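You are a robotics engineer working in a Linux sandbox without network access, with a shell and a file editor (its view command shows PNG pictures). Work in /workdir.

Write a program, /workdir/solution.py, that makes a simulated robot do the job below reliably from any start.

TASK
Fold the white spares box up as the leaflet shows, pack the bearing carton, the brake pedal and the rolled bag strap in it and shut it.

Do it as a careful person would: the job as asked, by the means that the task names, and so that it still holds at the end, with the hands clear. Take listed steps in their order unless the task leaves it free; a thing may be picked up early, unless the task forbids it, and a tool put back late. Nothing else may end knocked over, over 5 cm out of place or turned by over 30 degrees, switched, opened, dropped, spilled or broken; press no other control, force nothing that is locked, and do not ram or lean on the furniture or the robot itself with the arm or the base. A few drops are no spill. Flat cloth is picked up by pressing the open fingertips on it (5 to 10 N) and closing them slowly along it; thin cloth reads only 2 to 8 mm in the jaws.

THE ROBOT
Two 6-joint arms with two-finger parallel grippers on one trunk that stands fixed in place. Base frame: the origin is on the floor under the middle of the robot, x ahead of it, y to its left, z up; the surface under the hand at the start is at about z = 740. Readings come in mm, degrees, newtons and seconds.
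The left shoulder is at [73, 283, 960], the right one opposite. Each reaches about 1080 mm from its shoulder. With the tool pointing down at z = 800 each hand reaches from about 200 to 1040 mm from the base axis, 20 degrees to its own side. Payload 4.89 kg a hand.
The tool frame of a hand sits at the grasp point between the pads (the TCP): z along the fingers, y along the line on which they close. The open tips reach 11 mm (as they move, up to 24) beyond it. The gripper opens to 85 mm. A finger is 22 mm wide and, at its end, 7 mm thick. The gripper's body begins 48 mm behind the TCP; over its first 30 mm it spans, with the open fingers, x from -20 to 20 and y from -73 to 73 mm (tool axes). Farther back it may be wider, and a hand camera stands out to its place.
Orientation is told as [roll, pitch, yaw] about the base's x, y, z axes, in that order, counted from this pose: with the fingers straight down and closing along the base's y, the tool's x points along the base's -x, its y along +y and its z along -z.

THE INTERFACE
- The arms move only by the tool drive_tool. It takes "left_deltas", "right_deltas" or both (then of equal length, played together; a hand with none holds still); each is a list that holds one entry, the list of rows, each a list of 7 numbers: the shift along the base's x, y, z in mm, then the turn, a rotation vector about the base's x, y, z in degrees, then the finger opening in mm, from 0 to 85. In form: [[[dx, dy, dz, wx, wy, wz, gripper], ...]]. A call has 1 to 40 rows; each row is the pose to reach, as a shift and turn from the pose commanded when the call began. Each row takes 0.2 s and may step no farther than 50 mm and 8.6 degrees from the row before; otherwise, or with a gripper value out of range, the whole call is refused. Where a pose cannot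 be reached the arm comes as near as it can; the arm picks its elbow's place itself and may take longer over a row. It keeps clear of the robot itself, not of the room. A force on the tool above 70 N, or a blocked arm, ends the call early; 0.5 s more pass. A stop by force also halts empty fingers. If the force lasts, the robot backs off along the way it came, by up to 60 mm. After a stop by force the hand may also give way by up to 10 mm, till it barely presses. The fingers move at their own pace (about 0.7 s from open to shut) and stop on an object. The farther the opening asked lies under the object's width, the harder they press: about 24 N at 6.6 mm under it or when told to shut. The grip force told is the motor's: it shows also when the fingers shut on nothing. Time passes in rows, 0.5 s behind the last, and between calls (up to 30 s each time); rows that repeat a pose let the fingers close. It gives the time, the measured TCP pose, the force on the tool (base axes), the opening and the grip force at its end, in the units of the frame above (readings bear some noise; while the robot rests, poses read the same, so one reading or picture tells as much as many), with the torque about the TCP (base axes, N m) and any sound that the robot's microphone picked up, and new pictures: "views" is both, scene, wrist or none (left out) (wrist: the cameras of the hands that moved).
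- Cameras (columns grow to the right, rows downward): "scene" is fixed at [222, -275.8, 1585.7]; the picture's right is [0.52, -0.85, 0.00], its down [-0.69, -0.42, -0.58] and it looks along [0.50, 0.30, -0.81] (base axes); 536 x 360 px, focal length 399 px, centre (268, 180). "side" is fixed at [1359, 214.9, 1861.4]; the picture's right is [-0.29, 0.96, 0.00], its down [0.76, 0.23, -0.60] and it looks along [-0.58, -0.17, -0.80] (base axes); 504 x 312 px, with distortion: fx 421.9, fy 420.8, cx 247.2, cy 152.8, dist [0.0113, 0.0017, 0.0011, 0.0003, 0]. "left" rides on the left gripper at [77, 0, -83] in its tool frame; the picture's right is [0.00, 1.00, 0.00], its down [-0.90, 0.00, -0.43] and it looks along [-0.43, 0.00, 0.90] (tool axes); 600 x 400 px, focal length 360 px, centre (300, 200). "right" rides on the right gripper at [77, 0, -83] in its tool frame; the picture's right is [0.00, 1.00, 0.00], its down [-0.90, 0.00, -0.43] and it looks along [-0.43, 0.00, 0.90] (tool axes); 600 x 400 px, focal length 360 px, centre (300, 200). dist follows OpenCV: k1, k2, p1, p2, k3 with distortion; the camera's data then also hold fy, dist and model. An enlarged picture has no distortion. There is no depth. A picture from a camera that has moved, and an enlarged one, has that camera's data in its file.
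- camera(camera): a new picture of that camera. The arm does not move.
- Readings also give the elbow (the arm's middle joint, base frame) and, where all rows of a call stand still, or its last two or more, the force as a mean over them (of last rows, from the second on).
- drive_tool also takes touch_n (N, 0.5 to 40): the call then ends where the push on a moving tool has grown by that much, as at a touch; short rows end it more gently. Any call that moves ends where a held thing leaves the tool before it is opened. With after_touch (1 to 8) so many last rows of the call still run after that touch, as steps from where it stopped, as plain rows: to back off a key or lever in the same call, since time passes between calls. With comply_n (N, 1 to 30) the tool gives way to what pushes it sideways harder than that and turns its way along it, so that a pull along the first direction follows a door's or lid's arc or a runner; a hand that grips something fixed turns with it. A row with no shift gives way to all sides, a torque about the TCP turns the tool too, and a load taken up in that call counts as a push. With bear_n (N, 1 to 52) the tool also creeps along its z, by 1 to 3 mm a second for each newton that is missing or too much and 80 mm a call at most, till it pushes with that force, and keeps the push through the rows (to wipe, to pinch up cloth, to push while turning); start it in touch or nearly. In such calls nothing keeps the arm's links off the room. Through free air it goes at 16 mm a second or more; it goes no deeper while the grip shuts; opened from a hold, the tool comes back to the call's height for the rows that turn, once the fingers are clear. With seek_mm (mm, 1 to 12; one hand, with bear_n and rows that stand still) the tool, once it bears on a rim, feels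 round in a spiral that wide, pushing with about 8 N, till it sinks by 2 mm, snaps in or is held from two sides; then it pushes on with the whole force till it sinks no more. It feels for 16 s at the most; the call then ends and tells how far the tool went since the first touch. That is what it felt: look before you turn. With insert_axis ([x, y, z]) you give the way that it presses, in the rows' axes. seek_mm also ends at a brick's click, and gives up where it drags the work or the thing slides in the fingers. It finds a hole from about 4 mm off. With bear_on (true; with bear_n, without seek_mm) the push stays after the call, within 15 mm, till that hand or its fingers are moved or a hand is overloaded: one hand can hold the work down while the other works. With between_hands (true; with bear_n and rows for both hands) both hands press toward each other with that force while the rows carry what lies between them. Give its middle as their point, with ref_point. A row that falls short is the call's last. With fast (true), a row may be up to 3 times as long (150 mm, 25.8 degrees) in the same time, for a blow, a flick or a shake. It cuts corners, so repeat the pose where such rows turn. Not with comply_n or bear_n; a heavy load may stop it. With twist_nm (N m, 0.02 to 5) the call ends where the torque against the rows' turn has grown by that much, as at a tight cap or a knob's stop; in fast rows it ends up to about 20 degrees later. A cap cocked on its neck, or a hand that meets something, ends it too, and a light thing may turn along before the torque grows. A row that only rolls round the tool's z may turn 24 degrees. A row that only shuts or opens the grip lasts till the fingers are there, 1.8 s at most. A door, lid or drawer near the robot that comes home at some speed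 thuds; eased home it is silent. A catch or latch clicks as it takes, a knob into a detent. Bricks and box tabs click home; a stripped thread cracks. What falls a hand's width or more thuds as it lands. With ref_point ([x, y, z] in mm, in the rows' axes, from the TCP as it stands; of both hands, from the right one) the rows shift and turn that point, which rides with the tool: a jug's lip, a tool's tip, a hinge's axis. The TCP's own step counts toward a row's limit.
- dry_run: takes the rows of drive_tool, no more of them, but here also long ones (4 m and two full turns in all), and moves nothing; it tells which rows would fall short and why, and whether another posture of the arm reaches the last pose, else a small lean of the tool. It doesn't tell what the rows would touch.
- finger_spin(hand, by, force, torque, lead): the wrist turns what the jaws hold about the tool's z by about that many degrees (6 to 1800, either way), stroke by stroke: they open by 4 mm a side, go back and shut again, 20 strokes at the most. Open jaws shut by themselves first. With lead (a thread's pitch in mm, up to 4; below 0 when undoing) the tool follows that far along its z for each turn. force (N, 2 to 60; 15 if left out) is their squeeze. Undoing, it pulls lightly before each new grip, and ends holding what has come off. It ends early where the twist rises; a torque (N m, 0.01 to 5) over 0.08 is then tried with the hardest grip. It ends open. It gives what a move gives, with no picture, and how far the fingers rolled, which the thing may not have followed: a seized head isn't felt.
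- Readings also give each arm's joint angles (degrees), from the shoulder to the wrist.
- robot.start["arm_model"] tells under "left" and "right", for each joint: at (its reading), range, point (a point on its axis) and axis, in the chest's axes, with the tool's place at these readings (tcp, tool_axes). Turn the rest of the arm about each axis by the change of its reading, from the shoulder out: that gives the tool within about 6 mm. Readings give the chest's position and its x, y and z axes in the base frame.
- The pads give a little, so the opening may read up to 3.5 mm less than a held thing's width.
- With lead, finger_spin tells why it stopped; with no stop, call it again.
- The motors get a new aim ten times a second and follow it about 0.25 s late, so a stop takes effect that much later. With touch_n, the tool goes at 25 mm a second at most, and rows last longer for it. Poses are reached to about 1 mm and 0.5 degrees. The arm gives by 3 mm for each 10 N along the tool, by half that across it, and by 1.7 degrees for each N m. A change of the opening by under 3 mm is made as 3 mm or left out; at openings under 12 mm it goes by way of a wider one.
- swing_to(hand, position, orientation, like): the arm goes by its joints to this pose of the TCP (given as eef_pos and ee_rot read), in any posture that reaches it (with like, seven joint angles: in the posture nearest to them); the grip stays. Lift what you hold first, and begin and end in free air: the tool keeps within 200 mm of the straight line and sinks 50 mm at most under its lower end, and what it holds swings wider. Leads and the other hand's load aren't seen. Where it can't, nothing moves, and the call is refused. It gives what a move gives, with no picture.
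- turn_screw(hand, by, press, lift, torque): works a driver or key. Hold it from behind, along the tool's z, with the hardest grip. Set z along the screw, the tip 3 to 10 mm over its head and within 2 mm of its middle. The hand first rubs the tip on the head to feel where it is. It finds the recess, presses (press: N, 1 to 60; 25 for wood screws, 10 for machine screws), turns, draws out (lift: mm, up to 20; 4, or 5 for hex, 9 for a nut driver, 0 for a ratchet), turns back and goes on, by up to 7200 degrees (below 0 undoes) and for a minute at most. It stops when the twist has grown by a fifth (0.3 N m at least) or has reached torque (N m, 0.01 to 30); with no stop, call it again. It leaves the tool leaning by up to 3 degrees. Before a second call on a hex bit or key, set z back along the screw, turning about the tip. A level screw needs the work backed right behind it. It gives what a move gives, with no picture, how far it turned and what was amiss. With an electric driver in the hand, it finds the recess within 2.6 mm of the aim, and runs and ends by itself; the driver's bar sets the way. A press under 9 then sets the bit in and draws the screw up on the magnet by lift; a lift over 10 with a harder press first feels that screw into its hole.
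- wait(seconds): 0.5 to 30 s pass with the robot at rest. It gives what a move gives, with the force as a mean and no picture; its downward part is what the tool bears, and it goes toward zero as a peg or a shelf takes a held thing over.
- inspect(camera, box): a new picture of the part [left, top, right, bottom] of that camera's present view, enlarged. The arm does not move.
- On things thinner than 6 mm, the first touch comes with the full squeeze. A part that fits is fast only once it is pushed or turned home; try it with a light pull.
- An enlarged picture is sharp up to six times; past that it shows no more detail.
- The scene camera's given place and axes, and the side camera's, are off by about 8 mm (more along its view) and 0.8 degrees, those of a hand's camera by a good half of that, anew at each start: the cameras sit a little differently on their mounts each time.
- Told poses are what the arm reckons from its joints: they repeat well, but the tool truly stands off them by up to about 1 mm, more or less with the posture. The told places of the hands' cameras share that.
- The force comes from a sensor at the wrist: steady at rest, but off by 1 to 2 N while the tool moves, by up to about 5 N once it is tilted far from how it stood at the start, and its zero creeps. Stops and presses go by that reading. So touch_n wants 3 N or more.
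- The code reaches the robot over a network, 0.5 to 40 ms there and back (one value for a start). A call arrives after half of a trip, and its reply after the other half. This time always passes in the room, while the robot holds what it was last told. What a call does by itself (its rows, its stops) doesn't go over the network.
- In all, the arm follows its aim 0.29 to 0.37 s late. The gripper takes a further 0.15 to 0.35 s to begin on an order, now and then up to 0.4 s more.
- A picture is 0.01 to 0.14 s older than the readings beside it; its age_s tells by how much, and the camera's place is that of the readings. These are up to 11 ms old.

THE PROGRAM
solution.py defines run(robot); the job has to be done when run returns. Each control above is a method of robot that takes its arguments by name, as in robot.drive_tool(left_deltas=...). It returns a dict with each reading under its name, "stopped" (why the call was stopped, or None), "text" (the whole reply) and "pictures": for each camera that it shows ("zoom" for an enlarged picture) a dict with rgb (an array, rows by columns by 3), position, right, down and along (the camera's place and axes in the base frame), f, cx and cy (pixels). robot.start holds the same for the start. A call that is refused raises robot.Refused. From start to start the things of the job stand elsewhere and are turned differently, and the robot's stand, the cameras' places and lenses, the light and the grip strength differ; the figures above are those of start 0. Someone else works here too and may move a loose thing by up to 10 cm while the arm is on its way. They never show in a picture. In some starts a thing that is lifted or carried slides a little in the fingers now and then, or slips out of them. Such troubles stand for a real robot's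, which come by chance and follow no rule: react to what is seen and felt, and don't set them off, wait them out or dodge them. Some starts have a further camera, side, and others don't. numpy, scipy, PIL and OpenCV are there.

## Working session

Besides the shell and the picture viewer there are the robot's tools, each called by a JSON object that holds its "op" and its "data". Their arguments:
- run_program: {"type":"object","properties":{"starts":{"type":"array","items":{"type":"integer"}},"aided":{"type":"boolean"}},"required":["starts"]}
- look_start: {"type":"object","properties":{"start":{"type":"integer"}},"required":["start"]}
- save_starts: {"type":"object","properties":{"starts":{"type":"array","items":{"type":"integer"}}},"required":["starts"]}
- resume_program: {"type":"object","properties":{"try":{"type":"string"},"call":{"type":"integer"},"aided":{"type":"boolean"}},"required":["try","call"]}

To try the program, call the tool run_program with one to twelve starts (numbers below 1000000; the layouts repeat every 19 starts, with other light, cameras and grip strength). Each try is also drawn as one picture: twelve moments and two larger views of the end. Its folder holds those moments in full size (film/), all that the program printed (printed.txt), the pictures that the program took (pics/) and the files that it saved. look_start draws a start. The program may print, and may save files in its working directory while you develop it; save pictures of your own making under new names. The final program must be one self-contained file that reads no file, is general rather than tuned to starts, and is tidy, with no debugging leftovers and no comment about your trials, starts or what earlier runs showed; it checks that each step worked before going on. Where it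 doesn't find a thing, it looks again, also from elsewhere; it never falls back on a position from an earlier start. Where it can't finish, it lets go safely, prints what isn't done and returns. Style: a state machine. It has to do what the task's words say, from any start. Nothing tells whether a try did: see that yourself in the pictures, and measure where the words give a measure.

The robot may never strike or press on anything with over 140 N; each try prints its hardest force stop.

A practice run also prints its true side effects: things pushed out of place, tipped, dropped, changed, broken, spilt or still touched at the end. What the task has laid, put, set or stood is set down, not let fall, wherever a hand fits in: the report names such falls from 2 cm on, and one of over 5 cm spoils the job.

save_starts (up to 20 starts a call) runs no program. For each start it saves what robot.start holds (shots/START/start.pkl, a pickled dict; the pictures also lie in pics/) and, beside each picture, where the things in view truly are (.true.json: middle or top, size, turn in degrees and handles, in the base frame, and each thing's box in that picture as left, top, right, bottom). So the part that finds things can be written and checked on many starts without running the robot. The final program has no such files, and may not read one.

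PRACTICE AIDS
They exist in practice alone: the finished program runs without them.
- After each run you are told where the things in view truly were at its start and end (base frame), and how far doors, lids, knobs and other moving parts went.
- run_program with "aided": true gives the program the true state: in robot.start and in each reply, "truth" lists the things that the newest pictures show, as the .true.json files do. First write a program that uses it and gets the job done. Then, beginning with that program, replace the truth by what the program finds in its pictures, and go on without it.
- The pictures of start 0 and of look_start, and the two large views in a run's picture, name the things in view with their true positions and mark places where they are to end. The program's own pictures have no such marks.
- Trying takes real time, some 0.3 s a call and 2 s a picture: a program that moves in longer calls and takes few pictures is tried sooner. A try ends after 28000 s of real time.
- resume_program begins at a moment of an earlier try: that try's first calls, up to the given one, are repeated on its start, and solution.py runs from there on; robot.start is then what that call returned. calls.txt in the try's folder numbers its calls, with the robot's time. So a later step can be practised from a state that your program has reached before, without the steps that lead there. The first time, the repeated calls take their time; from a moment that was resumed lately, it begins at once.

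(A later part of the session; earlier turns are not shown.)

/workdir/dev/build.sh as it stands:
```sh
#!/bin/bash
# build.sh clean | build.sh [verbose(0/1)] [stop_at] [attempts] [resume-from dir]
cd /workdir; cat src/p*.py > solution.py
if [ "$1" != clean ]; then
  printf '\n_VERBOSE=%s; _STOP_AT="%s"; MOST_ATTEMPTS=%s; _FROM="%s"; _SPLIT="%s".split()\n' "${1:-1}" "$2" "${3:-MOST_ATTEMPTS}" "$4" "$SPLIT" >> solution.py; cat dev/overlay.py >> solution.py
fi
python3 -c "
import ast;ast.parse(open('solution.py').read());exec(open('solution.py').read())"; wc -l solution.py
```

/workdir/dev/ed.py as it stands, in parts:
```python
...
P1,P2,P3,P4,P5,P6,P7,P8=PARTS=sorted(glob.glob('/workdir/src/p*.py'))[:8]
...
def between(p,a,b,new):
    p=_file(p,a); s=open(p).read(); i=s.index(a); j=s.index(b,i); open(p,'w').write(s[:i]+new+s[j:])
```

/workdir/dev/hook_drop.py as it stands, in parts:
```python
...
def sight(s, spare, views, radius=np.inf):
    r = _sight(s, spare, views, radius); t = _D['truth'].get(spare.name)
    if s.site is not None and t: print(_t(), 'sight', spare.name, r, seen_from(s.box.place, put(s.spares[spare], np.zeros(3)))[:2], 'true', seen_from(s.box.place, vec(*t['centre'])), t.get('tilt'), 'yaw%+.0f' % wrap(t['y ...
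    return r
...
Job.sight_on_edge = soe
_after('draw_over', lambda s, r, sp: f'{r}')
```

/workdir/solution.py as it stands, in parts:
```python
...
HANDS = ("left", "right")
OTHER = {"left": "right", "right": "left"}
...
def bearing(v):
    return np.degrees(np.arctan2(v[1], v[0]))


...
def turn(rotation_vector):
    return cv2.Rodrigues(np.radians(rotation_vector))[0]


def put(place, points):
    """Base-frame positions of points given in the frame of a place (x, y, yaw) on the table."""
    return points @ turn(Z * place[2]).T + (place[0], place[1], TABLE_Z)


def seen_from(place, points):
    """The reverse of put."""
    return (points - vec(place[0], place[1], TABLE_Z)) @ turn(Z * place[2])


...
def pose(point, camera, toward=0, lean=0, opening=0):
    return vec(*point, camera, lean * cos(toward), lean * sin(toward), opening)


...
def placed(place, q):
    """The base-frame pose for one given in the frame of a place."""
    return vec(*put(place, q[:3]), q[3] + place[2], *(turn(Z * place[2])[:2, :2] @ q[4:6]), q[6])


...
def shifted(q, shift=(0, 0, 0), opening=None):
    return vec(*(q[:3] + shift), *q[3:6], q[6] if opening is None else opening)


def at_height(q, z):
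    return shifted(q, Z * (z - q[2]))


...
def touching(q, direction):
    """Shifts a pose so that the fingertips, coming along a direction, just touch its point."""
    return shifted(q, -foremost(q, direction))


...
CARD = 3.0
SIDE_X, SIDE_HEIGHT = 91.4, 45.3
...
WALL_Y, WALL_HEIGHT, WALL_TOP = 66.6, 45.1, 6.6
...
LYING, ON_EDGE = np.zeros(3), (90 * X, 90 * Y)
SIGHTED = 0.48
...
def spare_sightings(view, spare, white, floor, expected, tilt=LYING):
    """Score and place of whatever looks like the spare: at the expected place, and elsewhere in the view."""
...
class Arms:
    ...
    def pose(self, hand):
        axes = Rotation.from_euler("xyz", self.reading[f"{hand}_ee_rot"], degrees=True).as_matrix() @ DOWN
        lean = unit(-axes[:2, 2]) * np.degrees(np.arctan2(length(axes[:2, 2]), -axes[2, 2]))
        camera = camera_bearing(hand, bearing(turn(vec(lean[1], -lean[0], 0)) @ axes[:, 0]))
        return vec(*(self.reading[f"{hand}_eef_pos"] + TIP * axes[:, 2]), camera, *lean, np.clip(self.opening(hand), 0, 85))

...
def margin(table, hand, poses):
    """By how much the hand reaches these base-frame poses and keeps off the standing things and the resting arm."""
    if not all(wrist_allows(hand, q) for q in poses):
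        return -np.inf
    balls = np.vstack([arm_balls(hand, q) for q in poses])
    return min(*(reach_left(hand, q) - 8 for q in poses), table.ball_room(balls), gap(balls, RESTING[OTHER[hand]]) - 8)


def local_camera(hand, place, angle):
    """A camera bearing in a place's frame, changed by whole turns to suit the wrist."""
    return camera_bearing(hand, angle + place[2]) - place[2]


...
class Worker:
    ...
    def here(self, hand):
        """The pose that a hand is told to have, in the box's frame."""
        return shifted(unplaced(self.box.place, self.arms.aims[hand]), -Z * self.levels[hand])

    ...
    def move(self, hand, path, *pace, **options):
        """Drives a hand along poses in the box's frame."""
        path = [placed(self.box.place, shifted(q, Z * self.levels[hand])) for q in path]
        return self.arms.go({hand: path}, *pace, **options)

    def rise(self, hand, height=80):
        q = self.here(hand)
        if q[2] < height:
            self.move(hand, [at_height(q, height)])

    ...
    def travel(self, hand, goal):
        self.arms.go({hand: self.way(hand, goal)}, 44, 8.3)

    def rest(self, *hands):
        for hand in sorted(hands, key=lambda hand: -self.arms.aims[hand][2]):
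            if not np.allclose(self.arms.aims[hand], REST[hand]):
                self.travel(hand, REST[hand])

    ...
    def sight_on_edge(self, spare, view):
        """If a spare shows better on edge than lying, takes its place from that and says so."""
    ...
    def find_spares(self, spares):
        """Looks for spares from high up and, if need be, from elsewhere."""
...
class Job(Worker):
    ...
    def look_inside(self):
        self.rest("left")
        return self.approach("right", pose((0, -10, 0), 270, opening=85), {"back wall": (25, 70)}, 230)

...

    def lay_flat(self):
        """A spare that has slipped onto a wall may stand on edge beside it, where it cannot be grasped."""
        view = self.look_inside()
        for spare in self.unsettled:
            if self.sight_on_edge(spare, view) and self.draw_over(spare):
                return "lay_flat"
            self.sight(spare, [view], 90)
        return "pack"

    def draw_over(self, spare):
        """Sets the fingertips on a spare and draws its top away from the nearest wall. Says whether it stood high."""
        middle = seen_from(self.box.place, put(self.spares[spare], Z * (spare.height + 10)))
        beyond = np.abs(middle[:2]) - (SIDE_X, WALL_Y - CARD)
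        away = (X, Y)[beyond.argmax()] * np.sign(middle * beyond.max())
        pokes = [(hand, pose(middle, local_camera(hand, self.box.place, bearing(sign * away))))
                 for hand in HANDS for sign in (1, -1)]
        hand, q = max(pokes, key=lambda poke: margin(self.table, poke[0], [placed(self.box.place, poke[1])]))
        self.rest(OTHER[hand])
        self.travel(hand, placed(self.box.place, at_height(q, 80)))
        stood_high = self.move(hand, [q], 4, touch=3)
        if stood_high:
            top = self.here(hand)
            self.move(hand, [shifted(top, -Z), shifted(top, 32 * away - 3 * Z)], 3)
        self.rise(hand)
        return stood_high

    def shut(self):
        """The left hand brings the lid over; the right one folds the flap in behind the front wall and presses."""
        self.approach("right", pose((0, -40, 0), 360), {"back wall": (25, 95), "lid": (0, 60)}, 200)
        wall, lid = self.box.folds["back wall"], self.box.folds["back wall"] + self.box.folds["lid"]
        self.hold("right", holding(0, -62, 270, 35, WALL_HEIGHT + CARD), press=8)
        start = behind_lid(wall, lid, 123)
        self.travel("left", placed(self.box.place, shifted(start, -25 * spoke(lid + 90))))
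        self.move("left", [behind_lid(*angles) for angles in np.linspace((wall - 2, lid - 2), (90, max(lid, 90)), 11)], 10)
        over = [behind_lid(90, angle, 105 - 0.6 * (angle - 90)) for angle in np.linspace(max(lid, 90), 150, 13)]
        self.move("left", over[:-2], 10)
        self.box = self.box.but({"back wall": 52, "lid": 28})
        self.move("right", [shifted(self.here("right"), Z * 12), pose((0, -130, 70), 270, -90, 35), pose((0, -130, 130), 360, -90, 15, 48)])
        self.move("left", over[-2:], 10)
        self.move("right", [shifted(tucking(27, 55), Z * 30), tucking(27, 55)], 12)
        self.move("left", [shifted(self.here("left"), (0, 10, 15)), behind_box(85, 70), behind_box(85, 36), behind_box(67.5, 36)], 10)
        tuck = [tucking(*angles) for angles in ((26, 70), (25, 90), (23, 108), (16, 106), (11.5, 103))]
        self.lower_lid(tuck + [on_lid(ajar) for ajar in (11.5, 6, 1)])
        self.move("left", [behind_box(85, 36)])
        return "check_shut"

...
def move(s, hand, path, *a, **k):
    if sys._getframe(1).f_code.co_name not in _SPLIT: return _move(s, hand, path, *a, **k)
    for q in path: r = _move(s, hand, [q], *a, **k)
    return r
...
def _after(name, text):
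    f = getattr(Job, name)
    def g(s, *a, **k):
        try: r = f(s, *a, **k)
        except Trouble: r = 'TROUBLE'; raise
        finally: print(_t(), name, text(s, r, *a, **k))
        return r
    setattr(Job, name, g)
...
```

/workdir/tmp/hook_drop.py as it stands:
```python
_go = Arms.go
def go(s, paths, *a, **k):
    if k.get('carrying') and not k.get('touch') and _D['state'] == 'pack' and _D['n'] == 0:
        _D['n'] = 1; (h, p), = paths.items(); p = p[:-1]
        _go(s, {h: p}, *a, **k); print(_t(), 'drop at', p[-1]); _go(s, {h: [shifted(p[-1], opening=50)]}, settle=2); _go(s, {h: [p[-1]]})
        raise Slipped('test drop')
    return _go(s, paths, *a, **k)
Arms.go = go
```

```bash
cd /workdir && cat src/p6* src/p7*
```

```text
# ---------------------------------------------------------------- paths, in the box's frame

HOVER = 135
HOLD_LEAN = 28


class Hinge:
    """A crease that lies on the table: a point under it, and the bearing and depth of the panel beyond."""

    def __init__(self, name, point, outward, depth):
        self.name, self.point, self.outward, self.depth = name, vec(*point, 0), outward, depth
        self.out = heading(outward)

    def at_edge(self, camera, radius, angle=0, lean=0):
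        """The back of a pad against the panel's edge, which is that far out and raised by that angle."""
        edge = self.out * (6 + radius * cos(angle) + CARD / 2 * sin(angle))
        rise = CARD / 2 * (1 - cos(angle)) + radius * sin(angle) - 6 * sin(lean)
        return pose(self.point + edge + Z * rise, camera, self.outward, lean)

    def behind(self, camera, radius, angle):
        """The fingertips against the outer face of the panel at that angle."""
        face = self.out * sin(angle) - Z * cos(angle)
        point = self.point + radius * (self.out * cos(angle) + Z * sin(angle)) + (face + Z) * CARD / 2
        q = pose(point, camera, self.outward, 30 * np.clip((170 - angle) / 70, 0, 1))
        return touching(q, -face if angle > 86 else -self.out)

    def under(self, camera, radius):
        """The leaning fingertips just above the table, that far from the crease."""
        return standing(touching(pose(self.point + self.out * radius, camera, self.outward, 30), -self.out), 2)

    def bending(self, camera, radius, top):
        """The way down beside the raised panel, in under it and round the crease up to the top angle."""
        start = self.under(camera, self.depth + 6)
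        return [shifted(start, Z * 45), start, self.under(camera, 0.85 * radius),
                *(self.behind(camera, radius, angle) for angle in np.linspace(35, top, 12))]


SIDES = {sign: Hinge(f"{side} side", (sign * SIDE_X, 0), 90 - 90 * sign, SIDE_HEIGHT) for sign, side in SIDE_NAME.items()}
WINGS = {sign: Hinge(f"{side} wing", (sign * WING_X, 186), 90 - 90 * sign, WING_DEPTH) for sign, side in SIDE_NAME.items()}
TOP_OF_FRONT = Hinge("wall top", (0, -LID_Y), -90, 50.3)
FLAP = Hinge("flap", (0, FLAP_Y), 90, FLAP_DEPTH)
FRONT_CREASE, BACK_CREASE = vec(0, -WALL_Y, CARD / 2), vec(0, WALL_Y, CARD / 2)
LID_CREASE = BACK_CREASE + WALL_HEIGHT * Z


def holding(x, y, toward, lean=HOLD_LEAN, z=CARD):
    """Shut fingers set on the card, leaning out of the other hand's way."""
    return standing(pose((x, y, 0), toward, toward, lean), z)


def behind_ear(sign, end, camera, angle):
    """The fingers behind the ear at that end of a standing side. They rise to lift its corner over the base's rim."""
    flat, folded = Y * end, -X * sign
    around = 38 * (flat * cos(angle) + folded * sin(angle)) + 14.5 * (flat * sin(angle) - folded * cos(angle))
    return pose(vec(sign * SIDE_X, end * EAR_Y, np.interp(angle, (55, 108, 150), (7, 21, 7))) + around, camera)


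def spoke(angle):
    """The direction of a panel that is raised by that angle from pointing along y."""
    return vec(0, cos(angle), sin(angle))


def scooping(angle, radius, lean, opening=36):
    """The lower of the open fingers under the front wall."""
    return by_pad(pose(FRONT_CREASE + radius * spoke(180 - angle), 360, -90, lean, opening), Y)


def pushing(angle, radius):
    """The upper of the open fingers behind the inner wall."""
    return by_pad(pose(FRONT_CREASE + radius * spoke(180 - angle), 360, -90, 50, 40), -Y)


def astride(near, far, least_lean=-90):
    """Open fingers with one pad on each of two points, to either side of a fold."""
    lean = max(least_lean, bearing((far - near)[1:]))
    return pose(near, 360, -90, lean, length(far - near))


def rolling(wall, top, inner, radius, height):
    """One pad backs the front wall at a height while the other turns the wall top and the inner wall."""
    up, way = 180 - wall, 180 - wall - top - inner
    near = FRONT_CREASE + height * spoke(up) + CARD / 2 * spoke(up + 90)
    far = FRONT_CREASE + WALL_HEIGHT * spoke(up) + WALL_TOP * spoke(up - top) + radius * spoke(way)
    return by_pad(astride(near, far + CARD / 2 * spoke(way + 90)), Y)


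def tucking(ajar, flap):
    """One pad on the lid, which stands ajar by that angle, and one on its flap."""
    lid = 180 - ajar
    corner = LID_CREASE + LID_DEPTH * spoke(lid)
    near = corner + 22 * spoke(lid + flap) + CARD / 2 * spoke(lid + flap - 90)
    return by_pad(astride(near, corner - 28 * spoke(lid) + CARD / 2 * spoke(lid - 90), 12), Y)


def on_lid(ajar):
    return by_pad(pose(LID_CREASE + 95 * spoke(180 - ajar) + CARD / 2 * Z, 360, -90, 25, 54), -Y)


def behind_lid(wall, lid, radius=105):
    """Shut fingers on the outside of the lid; both angles count from lying flat behind the box."""
    point = BACK_CREASE + WALL_HEIGHT * spoke(wall) + radius * spoke(lid) + CARD / 2 * spoke(lid - 90)
    return touching(pose(point, 90, 90, HOLD_LEAN), spoke(max(lid, 62) + 90))


def behind_box(y, z):
    return touching(pose((0, y, z), 90, 90, 20), -Y)


def on_tray(tilt, opening):
    """The grip on the left side, with the tray tipped about the back crease."""
    point = BACK_CREASE + turn(-X * tilt) @ (vec(-SIDE_X, 5, 22) - BACK_CREASE)
    return pose(point, 90, 90, tilt - 45, opening)


def on_side(sign, camera, opening):
    return pose((sign * SIDE_X, 0, 14), camera, opening=opening)


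# ---------------------------------------------------------------- plans

BEST_SITE = vec(570, 0, -55)
WORK_AREA = np.array([(side * x, y, 0) for side in (1, -1) for x, y in ((40, -230), (137, -122), (137, 215), (70, 285))])
LID_AREA = np.array([(side * x, y, 0) for side in (1, -1) for x, y in ((130, 170), (130, 205), (40, 280))])
RESTING = {hand: arm_balls(hand, REST[hand]) for hand in HANDS}
HARDEST_POSES = {"left": [FLAP.under(180, 43), behind_lid(42, 42, 123)],
                 "right": [WINGS[1].under(270, 43), SIDES[1].under(270, 51), holding(30, 186, 360),
                           scooping(0, 110, 45), pushing(38, 108)]}


def margin(table, hand, poses):
    """By how much the hand reaches these base-frame poses and keeps off the standing things and the resting arm."""
    if not all(wrist_allows(hand, q) for q in poses):
        return -np.inf
    balls = np.vstack([arm_balls(hand, q) for q in poses])
    return min(*(reach_left(hand, q) - 8 for q in poses), table.ball_room(balls), gap(balls, RESTING[OTHER[hand]]) - 8)


def local_camera(hand, place, angle):
    """A camera bearing in a place's frame, changed by whole turns to suit the wrist."""
    return camera_bearing(hand, angle + place[2]) - place[2]


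def choose_site(table):
    """A place for the folding: near the best one for the arms, well on the table and clear of other things."""
    def cost(place):
        room = table.edge_room(put(place, np.zeros(3)))
        margins = vec(*(margin(table, hand, [placed(place, q) for q in HARDEST_POSES[hand]]) for hand in HANDS),
                      table.free_room(put(place, WORK_AREA)).min(), room - 100)
        return length(place[:2] - BEST_SITE[:2]) + 2 * max(0, 150 - room) + (np.maximum(0, 25 - margins) ** 2).sum()

    return min((BEST_SITE + shift for shift in grid(140, 10) if shift[0] >= -40), key=cost)


def plan_first_side(table, place, sign):
    """Margin, working hand, its camera bearing and the other hand's hold for folding a side where the blank lies."""
    hinge, plans = SIDES[sign], []
    for worker, camera in itertools.product(HANDS, (90, 270)):
        holder, camera = OTHER[worker], local_camera(worker, place, camera)
        start = hinge.at_edge(camera, hinge.depth + 7)
        lifted = hinge.at_edge(camera, hinge.depth, 85)
        work = [placed(place, q) for q in (at_height(start, HOVER), start, lifted, *hinge.bending(camera, 35, 170))]
        own = margin(table, worker, work)
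        if own < 0:
            continue
        balls = np.vstack([arm_balls(worker, q) for q in (*np.linspace(REST[worker], work[0], 6), *work[1:])])
        for toward, y, lean in itertools.product(range(0, 360, 15), (0, -35, 35), (HOLD_LEAN, 20)):
            hold = holding(-40 * sign, y, local_camera(holder, place, toward), lean)
            poses = [placed(place, q) for q in (hold, at_height(hold, HOVER))]
            room = min(own, margin(table, holder, poses), 25)
            if room > 0:
                plans.append((min(room, gap(arm_balls(holder, poses[0]), balls) - 5) - abs(y) / 20, worker, camera, hold))
    return max(plans, key=lambda plan: plan[0], default=(-np.inf,))


def plan_slide(table, place, site, sign):
    """Margin, hand, camera bearing and the places on the way for sliding the blank to the site by a standing side."""
    share = np.linspace(0, 1, 21)[:, None]
    start, end = (vec(*put(p, BLANK_MIDDLE)[:2], p[2]) for p in (place, site))
    outline, plans = Box((0, 0, 0)).points("corners") - Z * TABLE_Z, []
    for detour in grid(60, 30):
        middles = start + share * (end - start) + 4 * share * (1 - share) * detour
        places = [vec(*put(middle, -BLANK_MIDDLE)[:2], middle[2]) for middle in middles]
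        room = np.array([min(table.free_room(put(p, outline)).min(), table.edge_room(put(p, BLANK_MIDDLE)) - 50) for p in places])
        room = (room - np.minimum(0, room[0] - 12) * (1 - share[:, 0]) ** 3).min()
        for hand, camera in itertools.product(HANDS, (90, 270)):
            camera = local_camera(hand, place, camera)
            grips = [placed(p, on_side(sign, camera, 44)) for p in places[::4]]
            reach = margin(table, hand, grips + [shifted(grips[0], Z * HOVER)])
            plans.append((min(room, reach, 25) - length(detour) / 20, hand, camera, places))
    return max(plans, key=lambda plan: plan[0])


def gripping(spare, place, floor, camera, lean, opening):
    """The open hand round a spare; it leans toward its camera to reach farther."""
    q = pose(put(place, Z * (floor + spare.height / 2)), camera, camera, lean)
    advance = (q[2] + foremost(q, -Z)[2] - TABLE_Z - floor - 3) / cos(lean)
    return shifted(drawn_back(q, -advance), opening=opening)


def clear_height(hand, q, points, load=0):
    """The lowest height of the fingertips at which the hand, and a load of that radius, clear the points."""
    balls = np.vstack([arm_balls(hand, q)[:17], (*q[:3] + Z * (load - 3), load)])
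    apart = length(balls[:, None, :2] - points[:, :2])
    reach = balls[:, 3:] + 3
    lift = np.sqrt(np.maximum(0, reach ** 2 - apart ** 2))
    lift[-1] = load
    return q[2] + np.where(apart < reach, points[:, 2] + lift - balls[:, 2:3], -np.inf).max()


def low_way(hand, start, end, obstacles, load, spacing, detour=(0, 0, 0)):
    """Poses from start to end, bowed by a detour and no higher than the obstacles ask for."""
    share = np.linspace(0, 1, int(max(length(end[:2] - start[:2]) / 20, abs(end[3] - start[3]) / 8)) + 2)[:, None]
    poses = start + share * (end - start) + 4 * share * (1 - share) * vec(*detour, 0, 0, 0, 0)
    heights = [max(TABLE_Z + 12, clear_height(hand, q, obstacles, load)) + spacing for q in poses]
    return [at_height(q, max(q[2], z)) for q, z in zip(poses, ndimage.maximum_filter1d(heights, 3))]


def grips(table, hand, spare, place, floor, obstacles, lean, twists, play):
    """Twist against the spare, width and pose of each grip for which the hand has room."""
    for twist in twists:
        width = spare.widths[twist % 180 == 90]
        q = gripping(spare, place, floor, camera_bearing(hand, place[2] + twist), lean, width + play)
        if margin(table, hand, [q, shifted(q, Z * 90)]) > 0 and clear_height(hand, q, obstacles) <= q[2]:
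            yield twist, width, q


def plan_carry(table, spare, place, floor, goals, goal_floor, obstacles, leans):
    """Hand, width and the grips at both ends for taking a spare to the first goal that can be reached, or None."""
    twists = range(0, 360, 30 if spare is STRAP else 90)
    picks = [(lean, hand, play, *grip) for lean, hand, play in itertools.product(leans, HANDS, (22, 10))
             for grip in grips(table, hand, spare, place, floor, obstacles, lean, twists, play)]
    for goal in goals if picks else ():
        plans = []
        for lean, hand in sorted({pick[:2] for pick in picks}):
            puts = list(grips(table, hand, spare, goal, goal_floor, obstacles, lean, range(0, 360, 90), 12))
            for (_, _, play, twist, width, start), (end_twist, end_width, end) in itertools.product(
                    [pick for pick in picks if pick[:2] == (lean, hand)], puts):
                effort = (20 * lean - 10 * play + abs(end[3] - start[3]) + abs(start[3] - 180) / 2
                          + 100 * (end_twist % 180 > 0 and goal_floor > 0) + 100 * (twist % 180 > 0 and spare is PEDAL))
                if width == end_width and margin(table, hand, [shifted((start + end) / 2, Z * 30)]) > 0:
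                    plans.append((effort, hand, width, start, end))
        if plans:
            return min(plans, key=lambda plan: plan[0])[1:]
    return None


def handiness(site, points):
    """By how much points lie in easy reach and have a low way into the box, past its raised lid."""
    local = seen_from(site, points)
    distance = np.min([length(points[..., :2] - SHOULDERS[hand][:2]) for hand in HANDS], 0)
    return np.minimum(0.4 * np.abs(local[..., 0]) - local[..., 1], 850 - distance)


# ---------------------------------------------------------------- seeing and handling

OVERVIEWS = [{"left": viewing(vec(x, y + 70, TABLE_Z), 520, 90), "right": viewing(vec(x, y - 70, TABLE_Z), 520, 270)}
             for x, y in ((680, 50), (560, 0), (740, 100))]
FOUND = 0.55
GIVE = 2.3  # N for each mm that a fingertip is driven sideways into something


class Worker:
    """What the robot knows of the scene, and the small acts that the steps are made of."""

    def __init__(self, robot):
        self.arms = Arms(robot)
        self.mounts = {hand: np.zeros(6) for hand in HANDS}
        self.levels = dict.fromkeys(HANDS, 0.0)
        self.whites, self.spares = {}, {}
        self.unsettled = set()  # spares that were lifted but not set down as planned
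        self.work_area = WORK_AREA
        self.box = self.table = self.site = self.loaded = None

    # ---- moving

    def here(self, hand):
        """The pose that a hand is told to have, in the box's frame."""
        return shifted(unplaced(self.box.place, self.arms.aims[hand]), -Z * self.levels[hand])

    def force(self, hand):
        return self.arms.force(hand) @ turn(Z * self.box.place[2])

    def move(self, hand, path, *pace, **options):
        """Drives a hand along poses in the box's frame."""
        path = [placed(self.box.place, shifted(q, Z * self.levels[hand])) for q in path]
        return self.arms.go({hand: path}, *pace, **options)

    def rise(self, hand, height=80):
        q = self.here(hand)
        if q[2] < height:
            self.move(hand, [at_height(q, height)])

    def way(self, hand, goal):
        """Poses that take a hand over the box and past the standing things to a base-frame pose."""
        start, end = (at_height(q, max(q[2], TABLE_Z + 78)) for q in (self.arms.aims[hand], goal))
        ways = [low_way(hand, start, end, self.box.points("face"), 70, 30, detour)
                for detour in ((0, 0, 0), (-80, 0, 40), (-160, 0, 100))]
        way = max(ways, key=lambda poses: min(1, margin(self.table, hand, poses[1:-1] or poses)))
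        return way[:1] + way[1:-1:2] + [way[-1], goal]

    def travel(self, hand, goal):
        self.arms.go({hand: self.way(hand, goal)}, 44, 8.3)

    def rest(self, *hands):
        for hand in sorted(hands, key=lambda hand: -self.arms.aims[hand][2]):
            if not np.allclose(self.arms.aims[hand], REST[hand]):
                self.travel(hand, REST[hand])

    def let_go(self):
        """Sets down what is held, opens the fingers and lifts both hands."""
        if self.loaded:
            self.arms.go({self.loaded: [at_height(self.arms.aims[self.loaded], TABLE_Z)]}, 4, touch=4)
            self.loaded = None
        first = max(HANDS, key=lambda hand: (min(5, self.way_out(hand)[0]), self.arms.pose(hand)[2]))
        for hand in first, OTHER[first]:
            if self.arms.pose(hand)[2] < TABLE_Z + 200:
                way = self.way_out(hand)[1]
                self.arms.go({hand: way[:1]}, 5, settle=2)
                self.arms.go({hand: way[1:]}, 15)
        self.arms.aims = {hand: shifted(self.arms.pose(hand), opening=q[6]) for hand, q in self.arms.aims.items()}

    def way_out(self, hand):
        """The room to spare and the poses of the best way to open a hand and lift it out of the work."""
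        start, opening = shifted(self.arms.pose(hand), opening=self.arms.aims[hand][6]), self.arms.opening(hand)
        if start[6] < opening - 1.5:
            start = shifted(start, opening=max(36, opening + 12))
        other = arm_balls(OTHER[hand], self.arms.pose(OTHER[hand]))
        ways = [[start, clear, shifted(clear * (1, 1, 1, 1, lean, lean, 1), Z * 50)]
                for lean in (1, 0.3) for clear in (drawn_back(start, 30), shifted(start, Z * 30))]
        rooms = [min(min(20, reach_left(hand, q), gap(arm_balls(hand, q), other)) for q in way[1:]) for way in ways]
        return max(rooms), ways[np.argmax(rooms)]

    # ---- seeing

    def look(self, hand):
        return View(self.arms.picture(hand), hand, self.mounts[hand], self.arms.balls())

    def overview(self, number):
        self.arms.go({hand: [q] for hand, q in OVERVIEWS[number].items()}, 44, 8)
        return [self.look(hand) for hand in HANDS]

    def locate(self, hand, q, creases=(), shapes=({},)):
        """Looks from a pose in the box's frame, if need be from higher up, and corrects the box's place and folds.

        The creases map to the range in which each is searched. The box may have any of the shapes, sets of folds.
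        It returns the view.
        """
        for extra in (0, 60):
            self.travel(hand, placed(self.box.place, shifted(q, Z * extra)))
            view = self.look(hand)
            box = recognise_box(view, [self.box.but(folds) for folds in shapes], dict(creases))
            if support(view, box) >= FOUND:
                self.box = box.but({name: 0 for name, angle in box.folds.items() if abs(angle) < 8})
                return view
        raise Trouble("the box is not as expected")

    def approach(self, hand, q, creases=(), height=HOVER):
        """Brings a hand above a pose in the box's frame, and looks before it goes down."""
        return self.locate(hand, at_height(q, height), creases)

    def find_box(self):
        """Looks for the box again from high up, round its last place."""
        for number in range(len(OVERVIEWS)):
            views = self.overview(number)
            box = relocate_box(views, self.box, 140, 48)
            creases = {name: (angle - 30, angle + 30) for name, angle in box.bent().items()}
            if any(support(view, match_box(view, box, creases)) > FOUND for view in views):
                self.box = box
                return
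        raise Trouble("the box was not found")

    def floor(self, place):
        """The height of what a spare at that place stands on."""
        point = seen_from(self.box.place, put(place, Z))
        return CARD * any(panel.covers(point) for name, panel in PANELS.items() if abs(self.box.folds[name]) < 10)

    def sight(self, spare, views, radius=np.inf):
        """Takes the spare's place from the views, within a radius of its last one; says whether it showed."""
        last = self.spares.get(spare, vec(650, 0, 0))
        sightings = [(score, *place) for view in views
                     for score, place in spare_sightings(view, spare, self.whites[view.hand], self.floor(last), last)
                     if score > SIGHTED and length(place[:2] - last[:2]) < min(radius, 600)]
        if sightings:
            _, x, y, yaw = max(sightings)
            self.spares[spare] = vec(x, y, last[2] + (0 if spare is STRAP else wrap(yaw - last[2], 180)))
        return bool(sightings)

    def sight_on_edge(self, spare, view):
        """If a spare shows better on edge than lying, takes its place from that and says so."""
        lying, *on_edge = (max((score, *place) for score, place in
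                               spare_sightings(view, spare, self.whites[view.hand], CARD, self.spares[spare], tilt))
                           for tilt in (LYING, *ON_EDGE))
        score, *place = max(on_edge)
        if score <= max(SIGHTED, lying[0]):
            return False
        self.spares[spare] = vec(*place)
        return True

    def find_spares(self, spares):
        """Looks for spares from high up and, if need be, from elsewhere."""
        for number in range(len(OVERVIEWS)):
            if spares:
                views = self.overview(number)
                spares = [spare for spare in spares if not self.sight(spare, views)]
        if spares:
            raise Trouble(f"the {spares[0].name} was not found")

    # ---- folding

    def hold(self, hand, q, press=18):
        """Presses the card down, without a sideways pull that would make it creep."""
        self.approach(hand, q, height=max(HOVER - 25, q[2] + 60))
        self.move(hand, [shifted(q, Z * 60)])
        free = self.force(hand)
        if not self.move(hand, [shifted(q, -Z * 10)], 5, touch=5) or abs(self.here(hand)[2] - q[2]) > 5:
            raise Trouble("the card is not under the hand that should hold it")
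        self.move(hand, [shifted(q, Z * (self.here(hand)[2] - q[2] - press) - vec(*q[4:6], 0) / 10)], 4, settle=1)
        self.move(hand, [shifted(self.here(hand), (self.force(hand) - free) * (1, 1, 0) / 2.6)], settle=1)

    def lift_edge(self, hand, hinge, camera, top=85, lean=0, preload=13):
        """Raises a flat panel by its edge: the fingertip pushes toward the crease and follows the arc."""
        start = hinge.at_edge(camera, hinge.depth + 7)
        self.move(hand, [at_height(start, 40), at_height(start, 6)], settle=1)
        free = self.force(hand)
        self.move(hand, [at_height(start, -2)], 3, settle=1)
        borne = (self.force(hand) - free)[2]
        if borne > 15:
            raise Trouble(f"something lies beside the {hinge.name}")
        if borne > 1.5:
            self.levels[hand] += borne / 3.3 - 2
        radius = hinge.depth - 5
        for _ in range(5):
            self.move(hand, [at_height(hinge.at_edge(camera, radius), -1)], 3)
            push = (self.force(hand) - free) @ hinge.out
            if push > 12:
                break
            radius -= min(3, (14.5 - push) / GIVE)
        else:
            raise Trouble(f"the edge of the {hinge.name} was not felt")
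        self.move(hand, [hinge.at_edge(camera, radius, 5)], settle=1)
        radius += ((self.force(hand) - free) @ hinge.out - preload) / GIVE
        self.move(hand, [hinge.at_edge(camera, radius, angle, lean * angle / top) for angle in range(10, top + 1, 5)])
        pull = self.force(hand) - free
        self.move(hand, [hinge.at_edge(camera, radius + 12, top, lean)], 4)
        return max(pull @ hinge.out, pull @ (hinge.out * cos(top) + Z * sin(top))) > 1.2

    def bend(self, hand, hinge, camera, top, radius, seconds):
        """Pushes a raised panel over from behind, and keeps it there while the crease sets."""
        path = hinge.bending(camera, radius, top)
        self.move(hand, path[:2], 15, 8)
        self.move(hand, path[2:], 8, settle=1)
        if seconds:
            self.arms.wait(seconds)
        self.move(hand, [hinge.behind(camera, radius, angle) for angle in np.linspace(top, 75, 7)], 10)

    def fold(self, hand, hinge, camera, top, radius, seconds, least, riders=()):
        """Folds a panel until it springs back to no less than the least angle. The other hand holds the box.

        Riders are the panels on it that may get bent on the way.
        """
        above = hinge.at_edge(camera, hinge.depth + 7)
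        for extra in (0, 4, 8, 12):
            self.approach(hand, above, {hinge.name: (0, 115)})
            if self.box.folds[hinge.name] >= least:
                return
            if self.box.folds[hinge.name] > 25 or self.lift_edge(hand, hinge, camera):
                self.bend(hand, hinge, camera, top + extra, radius, seconds)
                self.box = self.box.but({hinge.name: 0.56 * top, **dict.fromkeys(riders, -38)})
        raise Trouble(f"the {hinge.name} does not stay folded")

    def pinch(self, hand, q):
        """Goes down astride a wall and takes hold of it."""
        self.move(hand, [shifted(q, Z * 35), q], 20)
        self.move(hand, [shifted(q, opening=0)], settle=2)
        if not 1 < self.arms.opening(hand) < 6:
            raise Trouble("the side wall is not in the fingers")

    # ---- carrying

    def obstacles(self, spare):
        """Points of the box's raised parts and of the other spares."""
        others = [put(place, other.top) for other, place in self.spares.items() if other is not spare]
        points = np.vstack([self.box.points("face"), *others])
        return points[points[:, 2] > TABLE_Z + 8]

    def carry(self, spare, goals, goal_floor, leans):
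        """Takes a spare to the first of the goals that a hand can reach; says whether there was one."""
        for _ in range(5):
            place = self.spares[spare]
            plan = plan_carry(self.table, spare, place, self.floor(place), goals, goal_floor, self.obstacles(spare), leans)
            if plan is None:
                return False
            hand, width, start, end = plan
            self.rest(OTHER[hand])
            self.travel(hand, shifted(start, Z * 90))
            if not self.sight(spare, [self.look(hand)], 130):
                self.rest(hand)
                self.find_spares([spare])
            elif length(self.spares[spare][:2] - place[:2]) < 12 and abs(self.spares[spare][2] - place[2]) < 15:
                start = placed(self.spares[spare], unplaced(place, start))
                if self.grasp(hand, start, width):
                    self.take(hand, spare, width, start, end)
                    return True
        raise Trouble(f"the {spare.name} could not be grasped")

    def grasp(self, hand, q, width):
        """Goes down round a spare and shuts the fingers. If they do not hold it, they open and go up again."""
        self.arms.go({hand: [shifted(q, Z * 70)]})
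        if not self.arms.go({hand: [q]}, touch=8):
            self.arms.go({hand: [shifted(q, opening=0)]}, settle=1)
            if abs(self.arms.opening(hand) - width) < 6:
                return True
            self.arms.go({hand: [q]}, settle=2)
        self.arms.go({hand: [shifted(q, Z * 90)]})
        return False

    def take(self, hand, spare, width, start, end):
        """Lifts a grasped spare, carries it low, sets it down and looks at it."""
        self.loaded = hand
        self.unsettled.add(spare)
        path = low_way(hand, shifted(start, opening=0), shifted(end, opening=0), self.obstacles(spare), 36, 8)
        self.arms.go({hand: path}, 22, settle=1, carrying=True)
        self.arms.go({hand: [shifted(end, -Z * 4, 0)]}, 3, touch=4, carrying=True)
        if self.arms.aims[hand][2] > end[2] + 13:
            self.arms.go({hand: path[::-1]}, 22, carrying=True)
            raise Trouble(f"the {spare.name} met something on its way down")
        q = shifted(self.arms.aims[hand], opening=end[6])
        self.arms.go({hand: [q]}, settle=2)
        self.loaded = None
        self.unsettled.remove(spare)
        self.arms.go({hand: [shifted(q, Z * 60), shifted(q, Z * 90, width + 22)]})
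        self.spares[spare] = vec(*end[:2], self.spares[spare][2] + end[3] - start[3])
        if not self.sight(spare, [self.look(hand)], 60):
            raise Trouble(f"the {spare.name} is not where it was set down")

    def park(self, spare, zone):
        """Sets a spare down outside a zone and the work area, if possible in easy reach; says whether it could."""
        zone = zone | footprint(put(self.site, self.work_area), 60) | footprint(self.box.points("corners"), 44)
        free = ~zone & (self.table.to_edge > 45) & (self.table.to_things > 55)
        for other, place in self.spares.items():
            free &= length(MAP_POINTS[..., :2] - place[:2]) > (20 if other is spare else 80)
        spots = MAP_POINTS[::3, ::3][free[::3, ::3]]
        cost = (length(spots[:, :2] - self.spares[spare][:2]) + 600 * (handiness(self.site, spots) < 10)
                + 5 * np.maximum(0, 75 - self.table.edge_room(spots))
                + 3 * np.maximum(0, 90 - self.table.free_room(spots)))
        return self.carry(spare, [vec(*spot[:2], 215) for spot in spots[np.argsort(cost)]], 0, (0, 15, 28, 38, 50))
```

```bash
cd /workdir && cat dev/ed.py && cat dev/overlay.py && cat dev/reh.sh && ls runs | tail -8
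```

```text
import glob
P1,P2,P3,P4,P5,P6,P7,P8=PARTS=sorted(glob.glob('/workdir/src/p*.py'))[:8]
def _file(p,a):
    for f in [p]+PARTS:
        if a in open(f).read(): return f
    raise AssertionError(a[:80])
def sub(p,a,b,n=1):
    p=_file(p,a); s=open(p).read(); open(p,'w').write(s.replace(a,b,n))
def between(p,a,b,new):
    p=_file(p,a); s=open(p).read(); i=s.index(a); j=s.index(b,i); open(p,'w').write(s[:i]+new+s[j:])


# ================================================================ DEV OVERLAY
import sys, pickle as _pk, glob as _gl, time as _tm, os as _os
np.set_printoptions(precision=1, suppress=True, linewidth=220)
_D = dict(calls=0, truth={}, looks=[], states=[], state='', robot=None, n=0)
_print = print
def print(*a):
    with open('log.txt', 'a') as f: _print(*a, file=f)
    if str(a[0]).startswith(('Trouble', 'Not done', 'The box', 'exit')): _print(_t(), *a)
def _short(k): return ''.join(w[0] for w in k.split()) if ' ' in k else k[:2]
def _folds(f): return ' '.join('%s%.0f' % (_short(k), v) for k, v in sorted(f.items()) if abs(v) > 2)
def _t(): return '[%d %.0f]' % (_D['calls'], _D.get('t', 0))
class _Robot:
    def __init__(s, r): s.r, s.start, s.Refused = r, r.start, r.Refused
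    def __getattr__(s, k):
        def call(**a):
            _D['calls'] += 1
            r = getattr(s.r, k)(**a)
            _D['t'] = r.get('t', _D.get('t', 0))
            if r.get('truth'): _D['truth'] = {t['name'].replace('white spares box ', '').replace('lid ', ''): t for t in r['truth']}
            if r.get('stopped') and not (a.get('touch_n') and 'left the tool' not in r['stopped']): print(_t(), 'STOP', r['stopped'][:110])
            for ln in r['text'].split('\n'):
                if 'sound' in ln.lower() or 'short' in ln.lower(): print(_t(), '>>', ln[:160])
            if k == 'drive_tool':
                _D.setdefault('trace', []).append((_D['calls'], _D['state'], {x: r[x] for x in r if x not in ('pictures', 'truth')} | {'folds': _folds({k: t['now'] for k, t in _D['truth'].items() if 'now' in t and k in PANELS})}))
            return r
        return call
def _truth(box):
    T = _D['truth']
    if 'white spares box' not in T: return ''
    b = T['white spares box']
    d = seen_from(box.place, vec(*b['centre']))
    return '| true d%s yaw%+.1f %s' % (d[:2], wrap(b['yaw'] - box.place[2]), _folds({k: t['now'] for k, t in T.items() if 'now' in t and k in PANELS}))
_look = Worker.look
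def look(s, hand):
    pic = s.arms.picture(hand); balls = s.arms.balls()
    _D['looks'].append(dict(call=_D['calls'], state=_D['state'], hand=hand, pic={k: v for k, v in pic.items() if k != 'rgb'}, png=cv2.imencode('.png', pic['rgb'])[1], balls=balls,
                            mount=s.mounts[hand].copy(), box=s.box and (s.box.place.copy(), dict(s.box.folds), s.box.lying), truth=_D['truth'], whites=dict(s.whites)))
    return View(pic, hand, s.mounts[hand], balls)
Worker.look = look
_support = support
def support(view, box):
    _D['support'] = v = _support(view, box); _D['fitted'] = box
    return v
_locate = Worker.locate
def locate(s, hand, q, creases=(), shapes=({},)):
    before = s.box.place.copy(); n = len(_D['looks'])
    try: return _locate(s, hand, q, creases, shapes)
    finally:
      if len(_D['looks']) > n + 1: print(_t(), '>> second look')
      if len(_D['looks']) > n:
        b = _D['fitted']; _D['looks'][-1].update(creases=dict(creases), shapes=shapes)
        print(_t(), 'loc#%d' % (len(_D['looks']) - 1), hand[0], 's%.2f' % _D['support'], b.place - before, _folds({c: b.folds[c] for c in [*creases, *list(shapes[0])[:3]]}), _truth(b) if _VERBOSE or _D['support'] < FOUND else '')
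Worker.locate = locate
_move = Worker.move
def move(s, hand, path, *a, **k):
    if sys._getframe(1).f_code.co_name not in _SPLIT: return _move(s, hand, path, *a, **k)
    for q in path: r = _move(s, hand, [q], *a, **k)
    return r
Worker.move = move
def _after(name, text):
    f = getattr(Job, name)
    def g(s, *a, **k):
        try: r = f(s, *a, **k)
        except Trouble: r = 'TROUBLE'; raise
        finally: print(_t(), name, text(s, r, *a, **k))
        return r
    setattr(Job, name, g)
_after('hold', lambda s, r, h, q, **k: f'{h[0]} F{s.force(h)} at{unplaced(s.box.place, s.arms.pose(h))[:3] - q[:3]}')
_after('lift_edge', lambda s, r, h, hinge, *a, **k: f'{h[0]} {hinge.name} {r} level {s.levels[h]:.1f}')
_after('take', lambda s, r, h, sp, w, a, b: f'{h[0]} {sp.name} {a[:6].round()} -> {b[:4].round()} now {s.spares[sp]} {r or ""}')
_after('grasp', lambda s, r, h, q, w: f'>> missed {s.arms.opening(h):.0f}' if r is not True else 'ok')
_after('lock_front', lambda s, r: f'{s.arms.clicks} clicks {r or ""}' + ' >>' * (s.arms.clicks != 2))
def _state(name):
    f = getattr(Job, name)
    def g(s):
        _D['state'] = name; c = _tm.process_time()
        if name == _STOP_AT: raise SystemExit
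        r = f(s)
        if name == 'survey':
            print('box', s.box.place, _truth(s.box), 'site', s.site, 'mounts', *s.mounts.values(), 'spares', *s.spares.values())
            _pk.dump((s.table.__dict__, s.box.place, {sp.name: p for sp, p in s.spares.items()}), open('layout.pkl', 'wb'))
        if name != 'recover':
            s.arms.wait(0.5); d = dict(s.__dict__); arms = d.pop('arms')
            d.pop('unsettled'); d['spares'] = {sp.name: p for sp, p in s.spares.items()}; d['table'] = s.table.__dict__; d['box'] = (s.box.place, s.box.folds, s.box.lying)
            _D['states'].append(_pk.dumps((arms.reading['t'], arms.reading['left_eef_pos'], arms.reading['right_eef_pos'], arms.aims, r, _D['calls'], d)))
        print(_t(), '=====', name, '->', r, 'cpu%.0f' % (_tm.process_time() - c))
        return r
    setattr(Job, name, g)
for _n in [*STILL_TO_DO, 'recover']: _state(_n)
_init = Job.__init__
def init(s, robot):
    _init(s, robot); st = robot.start
    if st['t'] > 0:
        for f in sorted(_gl.glob('/workdir/runs/*/states.pkl'), reverse=True):
            for blob in _pk.load(open(f, 'rb')):
                t, pl, pr, aims, nxt, calls, d = _pk.loads(blob)
                if abs(t - st['t']) < 3 and np.allclose(np.r_[pl, pr], np.r_[st['left_eef_pos'], st['right_eef_pos']], atol=.6) and (not _FROM or _FROM in f):
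                    s.__dict__.update(d); s.arms.aims = aims; s.box = Box(*d['box']); s.table = Table.__new__(Table); s.table.__dict__ = d['table']
                    s.spares = {sp: d['spares'][sp.name] for sp in SPARES}; _D['calls'] = calls
                    print('resumed', f, nxt); Job.survey = lambda s: {"front": "crease_top"}.get(nxt, nxt)
                    return
        raise SystemExit('no saved state')
Job.__init__ = init
_run = run
def run(robot):
    try: _run(_Robot(robot))
    except SystemExit as e: print('exit', e)
    finally:
        _pk.dump(_D['looks'], open('looks.pkl', 'wb')); _pk.dump(_D['states'], open('states.pkl', 'wb')); _pk.dump(_D.get('trace', []), open('trace.pkl', 'wb'))


#!/bin/bash
# reh.sh first last -> tmp/r.txt
cd /workdir; export OMP_NUM_THREADS=1 OPENBLAS_NUM_THREADS=1
python3 dev/rehearse.py $(seq $1 2 $2) > tmp/r1.txt 2>&1 & python3 dev/rehearse.py $(seq $(($1+1)) 2 $2) > tmp/r2.txt 2>&1; wait; cat tmp/r1.txt tmp/r2.txt | sed 's/wings_and_flap/wf/g' | sort -n > tmp/r.txt
051_start34
051_start35
051_start36
051_start37
051_start38
051_start43
052_start28
053_start28
```

```bash
cd /workdir && cat > /tmp/e.py <<'EOF'
exec(open('/workdir/dev/ed.py').read())
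between(P7,'    def sight_on_edge(','    def find_spares(','''    def sight_on_edge(self, spare, view):
        """If a spare shows better on edge than lying, takes its place from that and returns the way that it faces."""
        white, last = self.whites[view.hand], self.spares[spare]
        fits = [(*sighting, tilt) for tilt in (LYING, *ON_EDGE)
                for sighting in spare_sightings(view, spare, white, CARD, last, tilt)]
        score, place, tilt = max(fits, key=lambda fit: fit[0])
        if score <= SIGHTED or tilt is LYING:
            return None
        self.spares[spare] = place
        return turn(Z * (place[2] - self.box.place[2])) @ turn(tilt) @ Z

''')
between(P8,'    def lay_flat(','    def shut(','''    def lay_flat(self):
        """A spare that has slipped onto a wall may stand on edge beside it, where it cannot be grasped."""
        view = self.look_inside()
        for spare in self.unsettled:
            facing = self.sight_on_edge(spare, view)
            if facing is not None and self.draw_over(spare, facing):
                return "lay_flat"
            self.sight(spare, [view], 90)
        return "pack"

    def draw_over(self, spare, facing):
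        """Sets one edge of the fingertips on a spare and draws its top away from the walls. Says if it stood high."""
        middle = seen_from(self.box.place, put(self.spares[spare], Z * (spare.height + 10)))
        inside = np.all(np.abs(middle[:2]) < (SIDE_X, WALL_Y))
        away = facing * np.sign(facing @ middle) * (-1 if inside else 1)
        pokes = [(hand, pose(middle + 2 * away, local_camera(hand, self.box.place, bearing(away) + twist),
                             bearing(-away), 10)) for hand in HANDS for twist in (90, -90)]
        hand, q = max(pokes, key=lambda poke: margin(self.table, poke[0], [placed(self.box.place, poke[1])]))
        q = touching(q, -Z)
        self.rest(OTHER[hand])
        self.travel(hand, placed(self.box.place, at_height(q, 80)))
        stood_high = self.move(hand, [q], 4, touch=3)
        if stood_high:
            top = self.here(hand)
            self.move(hand, [shifted(top, -Z), shifted(top, 32 * away - 3 * Z)], 3)
        self.rise(hand)
        return stood_high

''')
s=open('/workdir/dev/hook_drop.py').read()
s=s.replace("_after('draw_over', lambda s, r, sp: f'{r}')","_after('draw_over', lambda s, r, sp, f: f'{r} {f}')")
open('/workdir/dev/hook_drop.py','w').write(s)
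EOF
python3 /tmp/e.py; dev/build.sh 1 shut 9 045_start28; cat dev/hook_drop.py >> solution.py; echo "_DROPS=dict(br=[6], be=[-6], ro=[6])" >> solution.py
```

```text
1955 solution.py
```

{"op": "resume_program", "data": {"try": "045_start28", "call": 342, "aided": true}}

```text
start 28: the program ran to its end; ended at 1238 s after 231 calls; force stops 0; side effects: sp pedal was dropped, not set down; brake pedal was let fall 5 cm into its place; rolled bag strap was let fall 2 cm into its place; picture: runs/054_start28/film.png
truly, at the start (base frame, mm): white spares box middle [667.0, 21.0, 741.0], turned -120.0 degrees; bearing carton middle [401.0, -40.0, 749.0], turned 109.0 degrees; white spares box inside top [669.0, 20.0, 743.0], turned -120.0 degrees; brake pedal middle [677.0, -262.0, 748.0], turned -179.0 degrees; rolled bag strap middle [852.0, 116.0, 749.0], turned -82.0 degrees; white spares box left front ear middle [645.0, 166.0, 741.0], turned to -0.0 degrees (shut 90.0, open 0.0); white spares box left side middle [724.0, 120.0, 741.0], turned to 0.0 degrees (shut 90.0, open 0.0); white spares box left back ear middle [801.0, 76.0, 741.0], turned to 0.0 degrees (shut 90.0, open 0.0); white spares box wall top middle [568.0, 79.0, 741.0], turned to -0.0 degrees (shut 90.0, open 0.0); white spares box right back ear middle [687.0, -122.0, 741.0], turned to 0.0 degrees (shut 90.0, open 0.0); white spares box front wall middle [590.0, 66.0, 741.0], turned to -0.0 degrees (shut 90.0, open 0.0); white spares box inner wall middle [546.0, 92.0, 741.0], turned to -0.0 degrees (shut 90.0, open 0.0); white spares box right side middle [610.0, -78.0, 741.0], turned to 0.0 degrees (shut 90.0, open 0.0); white spares box right lid wing middle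 [768.0, -157.0, 742.0], turned to 0.0 degrees (shut 90.0, open 0.0); white spares box right front ear middle [531.0, -32.0, 741.0], turned to -0.0 degrees (shut 90.0, open 0.0); box leaflet middle [931.0, -244.0, 873.0], turned -137.0 degrees
truly, at the end (base frame, mm): white spares box middle [561.0, 1.0, 741.0], turned -56.0 degrees; bearing carton middle [576.0, -8.0, 752.0], turned -146.0 degrees; white spares box inside top [563.0, 2.0, 743.0], turned -56.0 degrees; brake pedal middle [590.0, -51.0, 751.0], turned -144.0 degrees; rolled bag strap middle [598.0, -56.0, 768.0], turned 170.0 degrees; white spares box wall top middle [509.0, -35.0, 787.0], turned to 86.6 degrees (shut 90.0, open 0.0); white spares box inner wall middle [512.0, -32.0, 765.0], turned to 92.5 degrees (shut 90.0, open 0.0); white spares box lid flap middle [720.0, 109.0, 871.0], turned to 50.7 degrees (shut 90.0, open 0.0); white spares box front wall middle [506.0, -36.0, 764.0], turned to 89.3 degrees (shut 90.0, open 0.0); white spares box right lid wing middle [723.0, 8.0, 826.0], turned to 96.1 degrees (shut 90.0, open 0.0); white spares box left lid wing middle [628.0, 148.0, 826.0], turned to 98.5 degrees (shut 90.0, open 0.0); white spares box lid middle [683.0, 83.0, 812.0], turned to -0.1 degrees (shut 90.0, open 0.0); white spares box right side middle [613.0, -75.0, 764.0], turned to 88.9 degrees (shut 90.0, open 0.0); white spares box left side middle [510.0, 77.0, 764.0], turned to 90.0 degrees (shut 90.0, open 0.0); white spares box right back ear middle [653.0, -17.0, 764.0], turned to 84.8 degrees (shut 90.0, open 0.0); white spares box left back ear middle [578.0, 92.0, 764.0], turned to 86.0 degrees (shut 90.0, open 0.0)
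truly, parts that move: white spares box left front ear turns from 90 (shut) to 0 (open) degrees: -0 at the start, -0 to -0 on the way, -0 at the end; white spares box left side turns from 90 (shut) to 0 (open) degrees: 0 at the start, 0 to 90 on the way, 90 at the end; white spares box left back ear turns from 90 (shut) to 0 (open) degrees: 0 at the start, 0 to 86 on the way, 86 at the end; white spares box wall top turns from 90 (shut) to 0 (open) degrees: -0 at the start, -0 to 86.6 on the way, 86.6 at the end; white spares box right back ear turns from 90 (shut) to 0 (open) degrees: 0 at the start, 0 to 84.9 on the way, 84.8 at the end; white spares box front wall turns from 90 (shut) to 0 (open) degrees: -0 at the start, -0 to 89.4 on the way, 89.3 at the end; white spares box inner wall turns from 90 (shut) to 0 (open) degrees: -0 at the start, -0 to 92.5 on the way, 92.5 at the end; white spares box right side turns from 90 (shut) to 0 (open) degrees: 0 at the start, 0 to 89 on the way, 88.9 at the end
[354 862] Trouble while packing the spares: test drop.
[397 940] Trouble while packing the spares: test drop.
[455 1042] Trouble while packing the spares: test drop.
[489 1096] Trouble while packing the spares: there is no way to move the brake pedal.
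[510 1131] Trouble while packing the spares: there is no way to move the brake pedal.
[531 1168] Trouble while packing the spares: there is no way to move the brake pedal.
[552 1203] Trouble while packing the spares: there is no way to move the brake pedal.
[573 1238] Trouble while packing the spares: there is no way to move the brake pedal.
[573 1238] Not done: packing the spares and all that follows.
```

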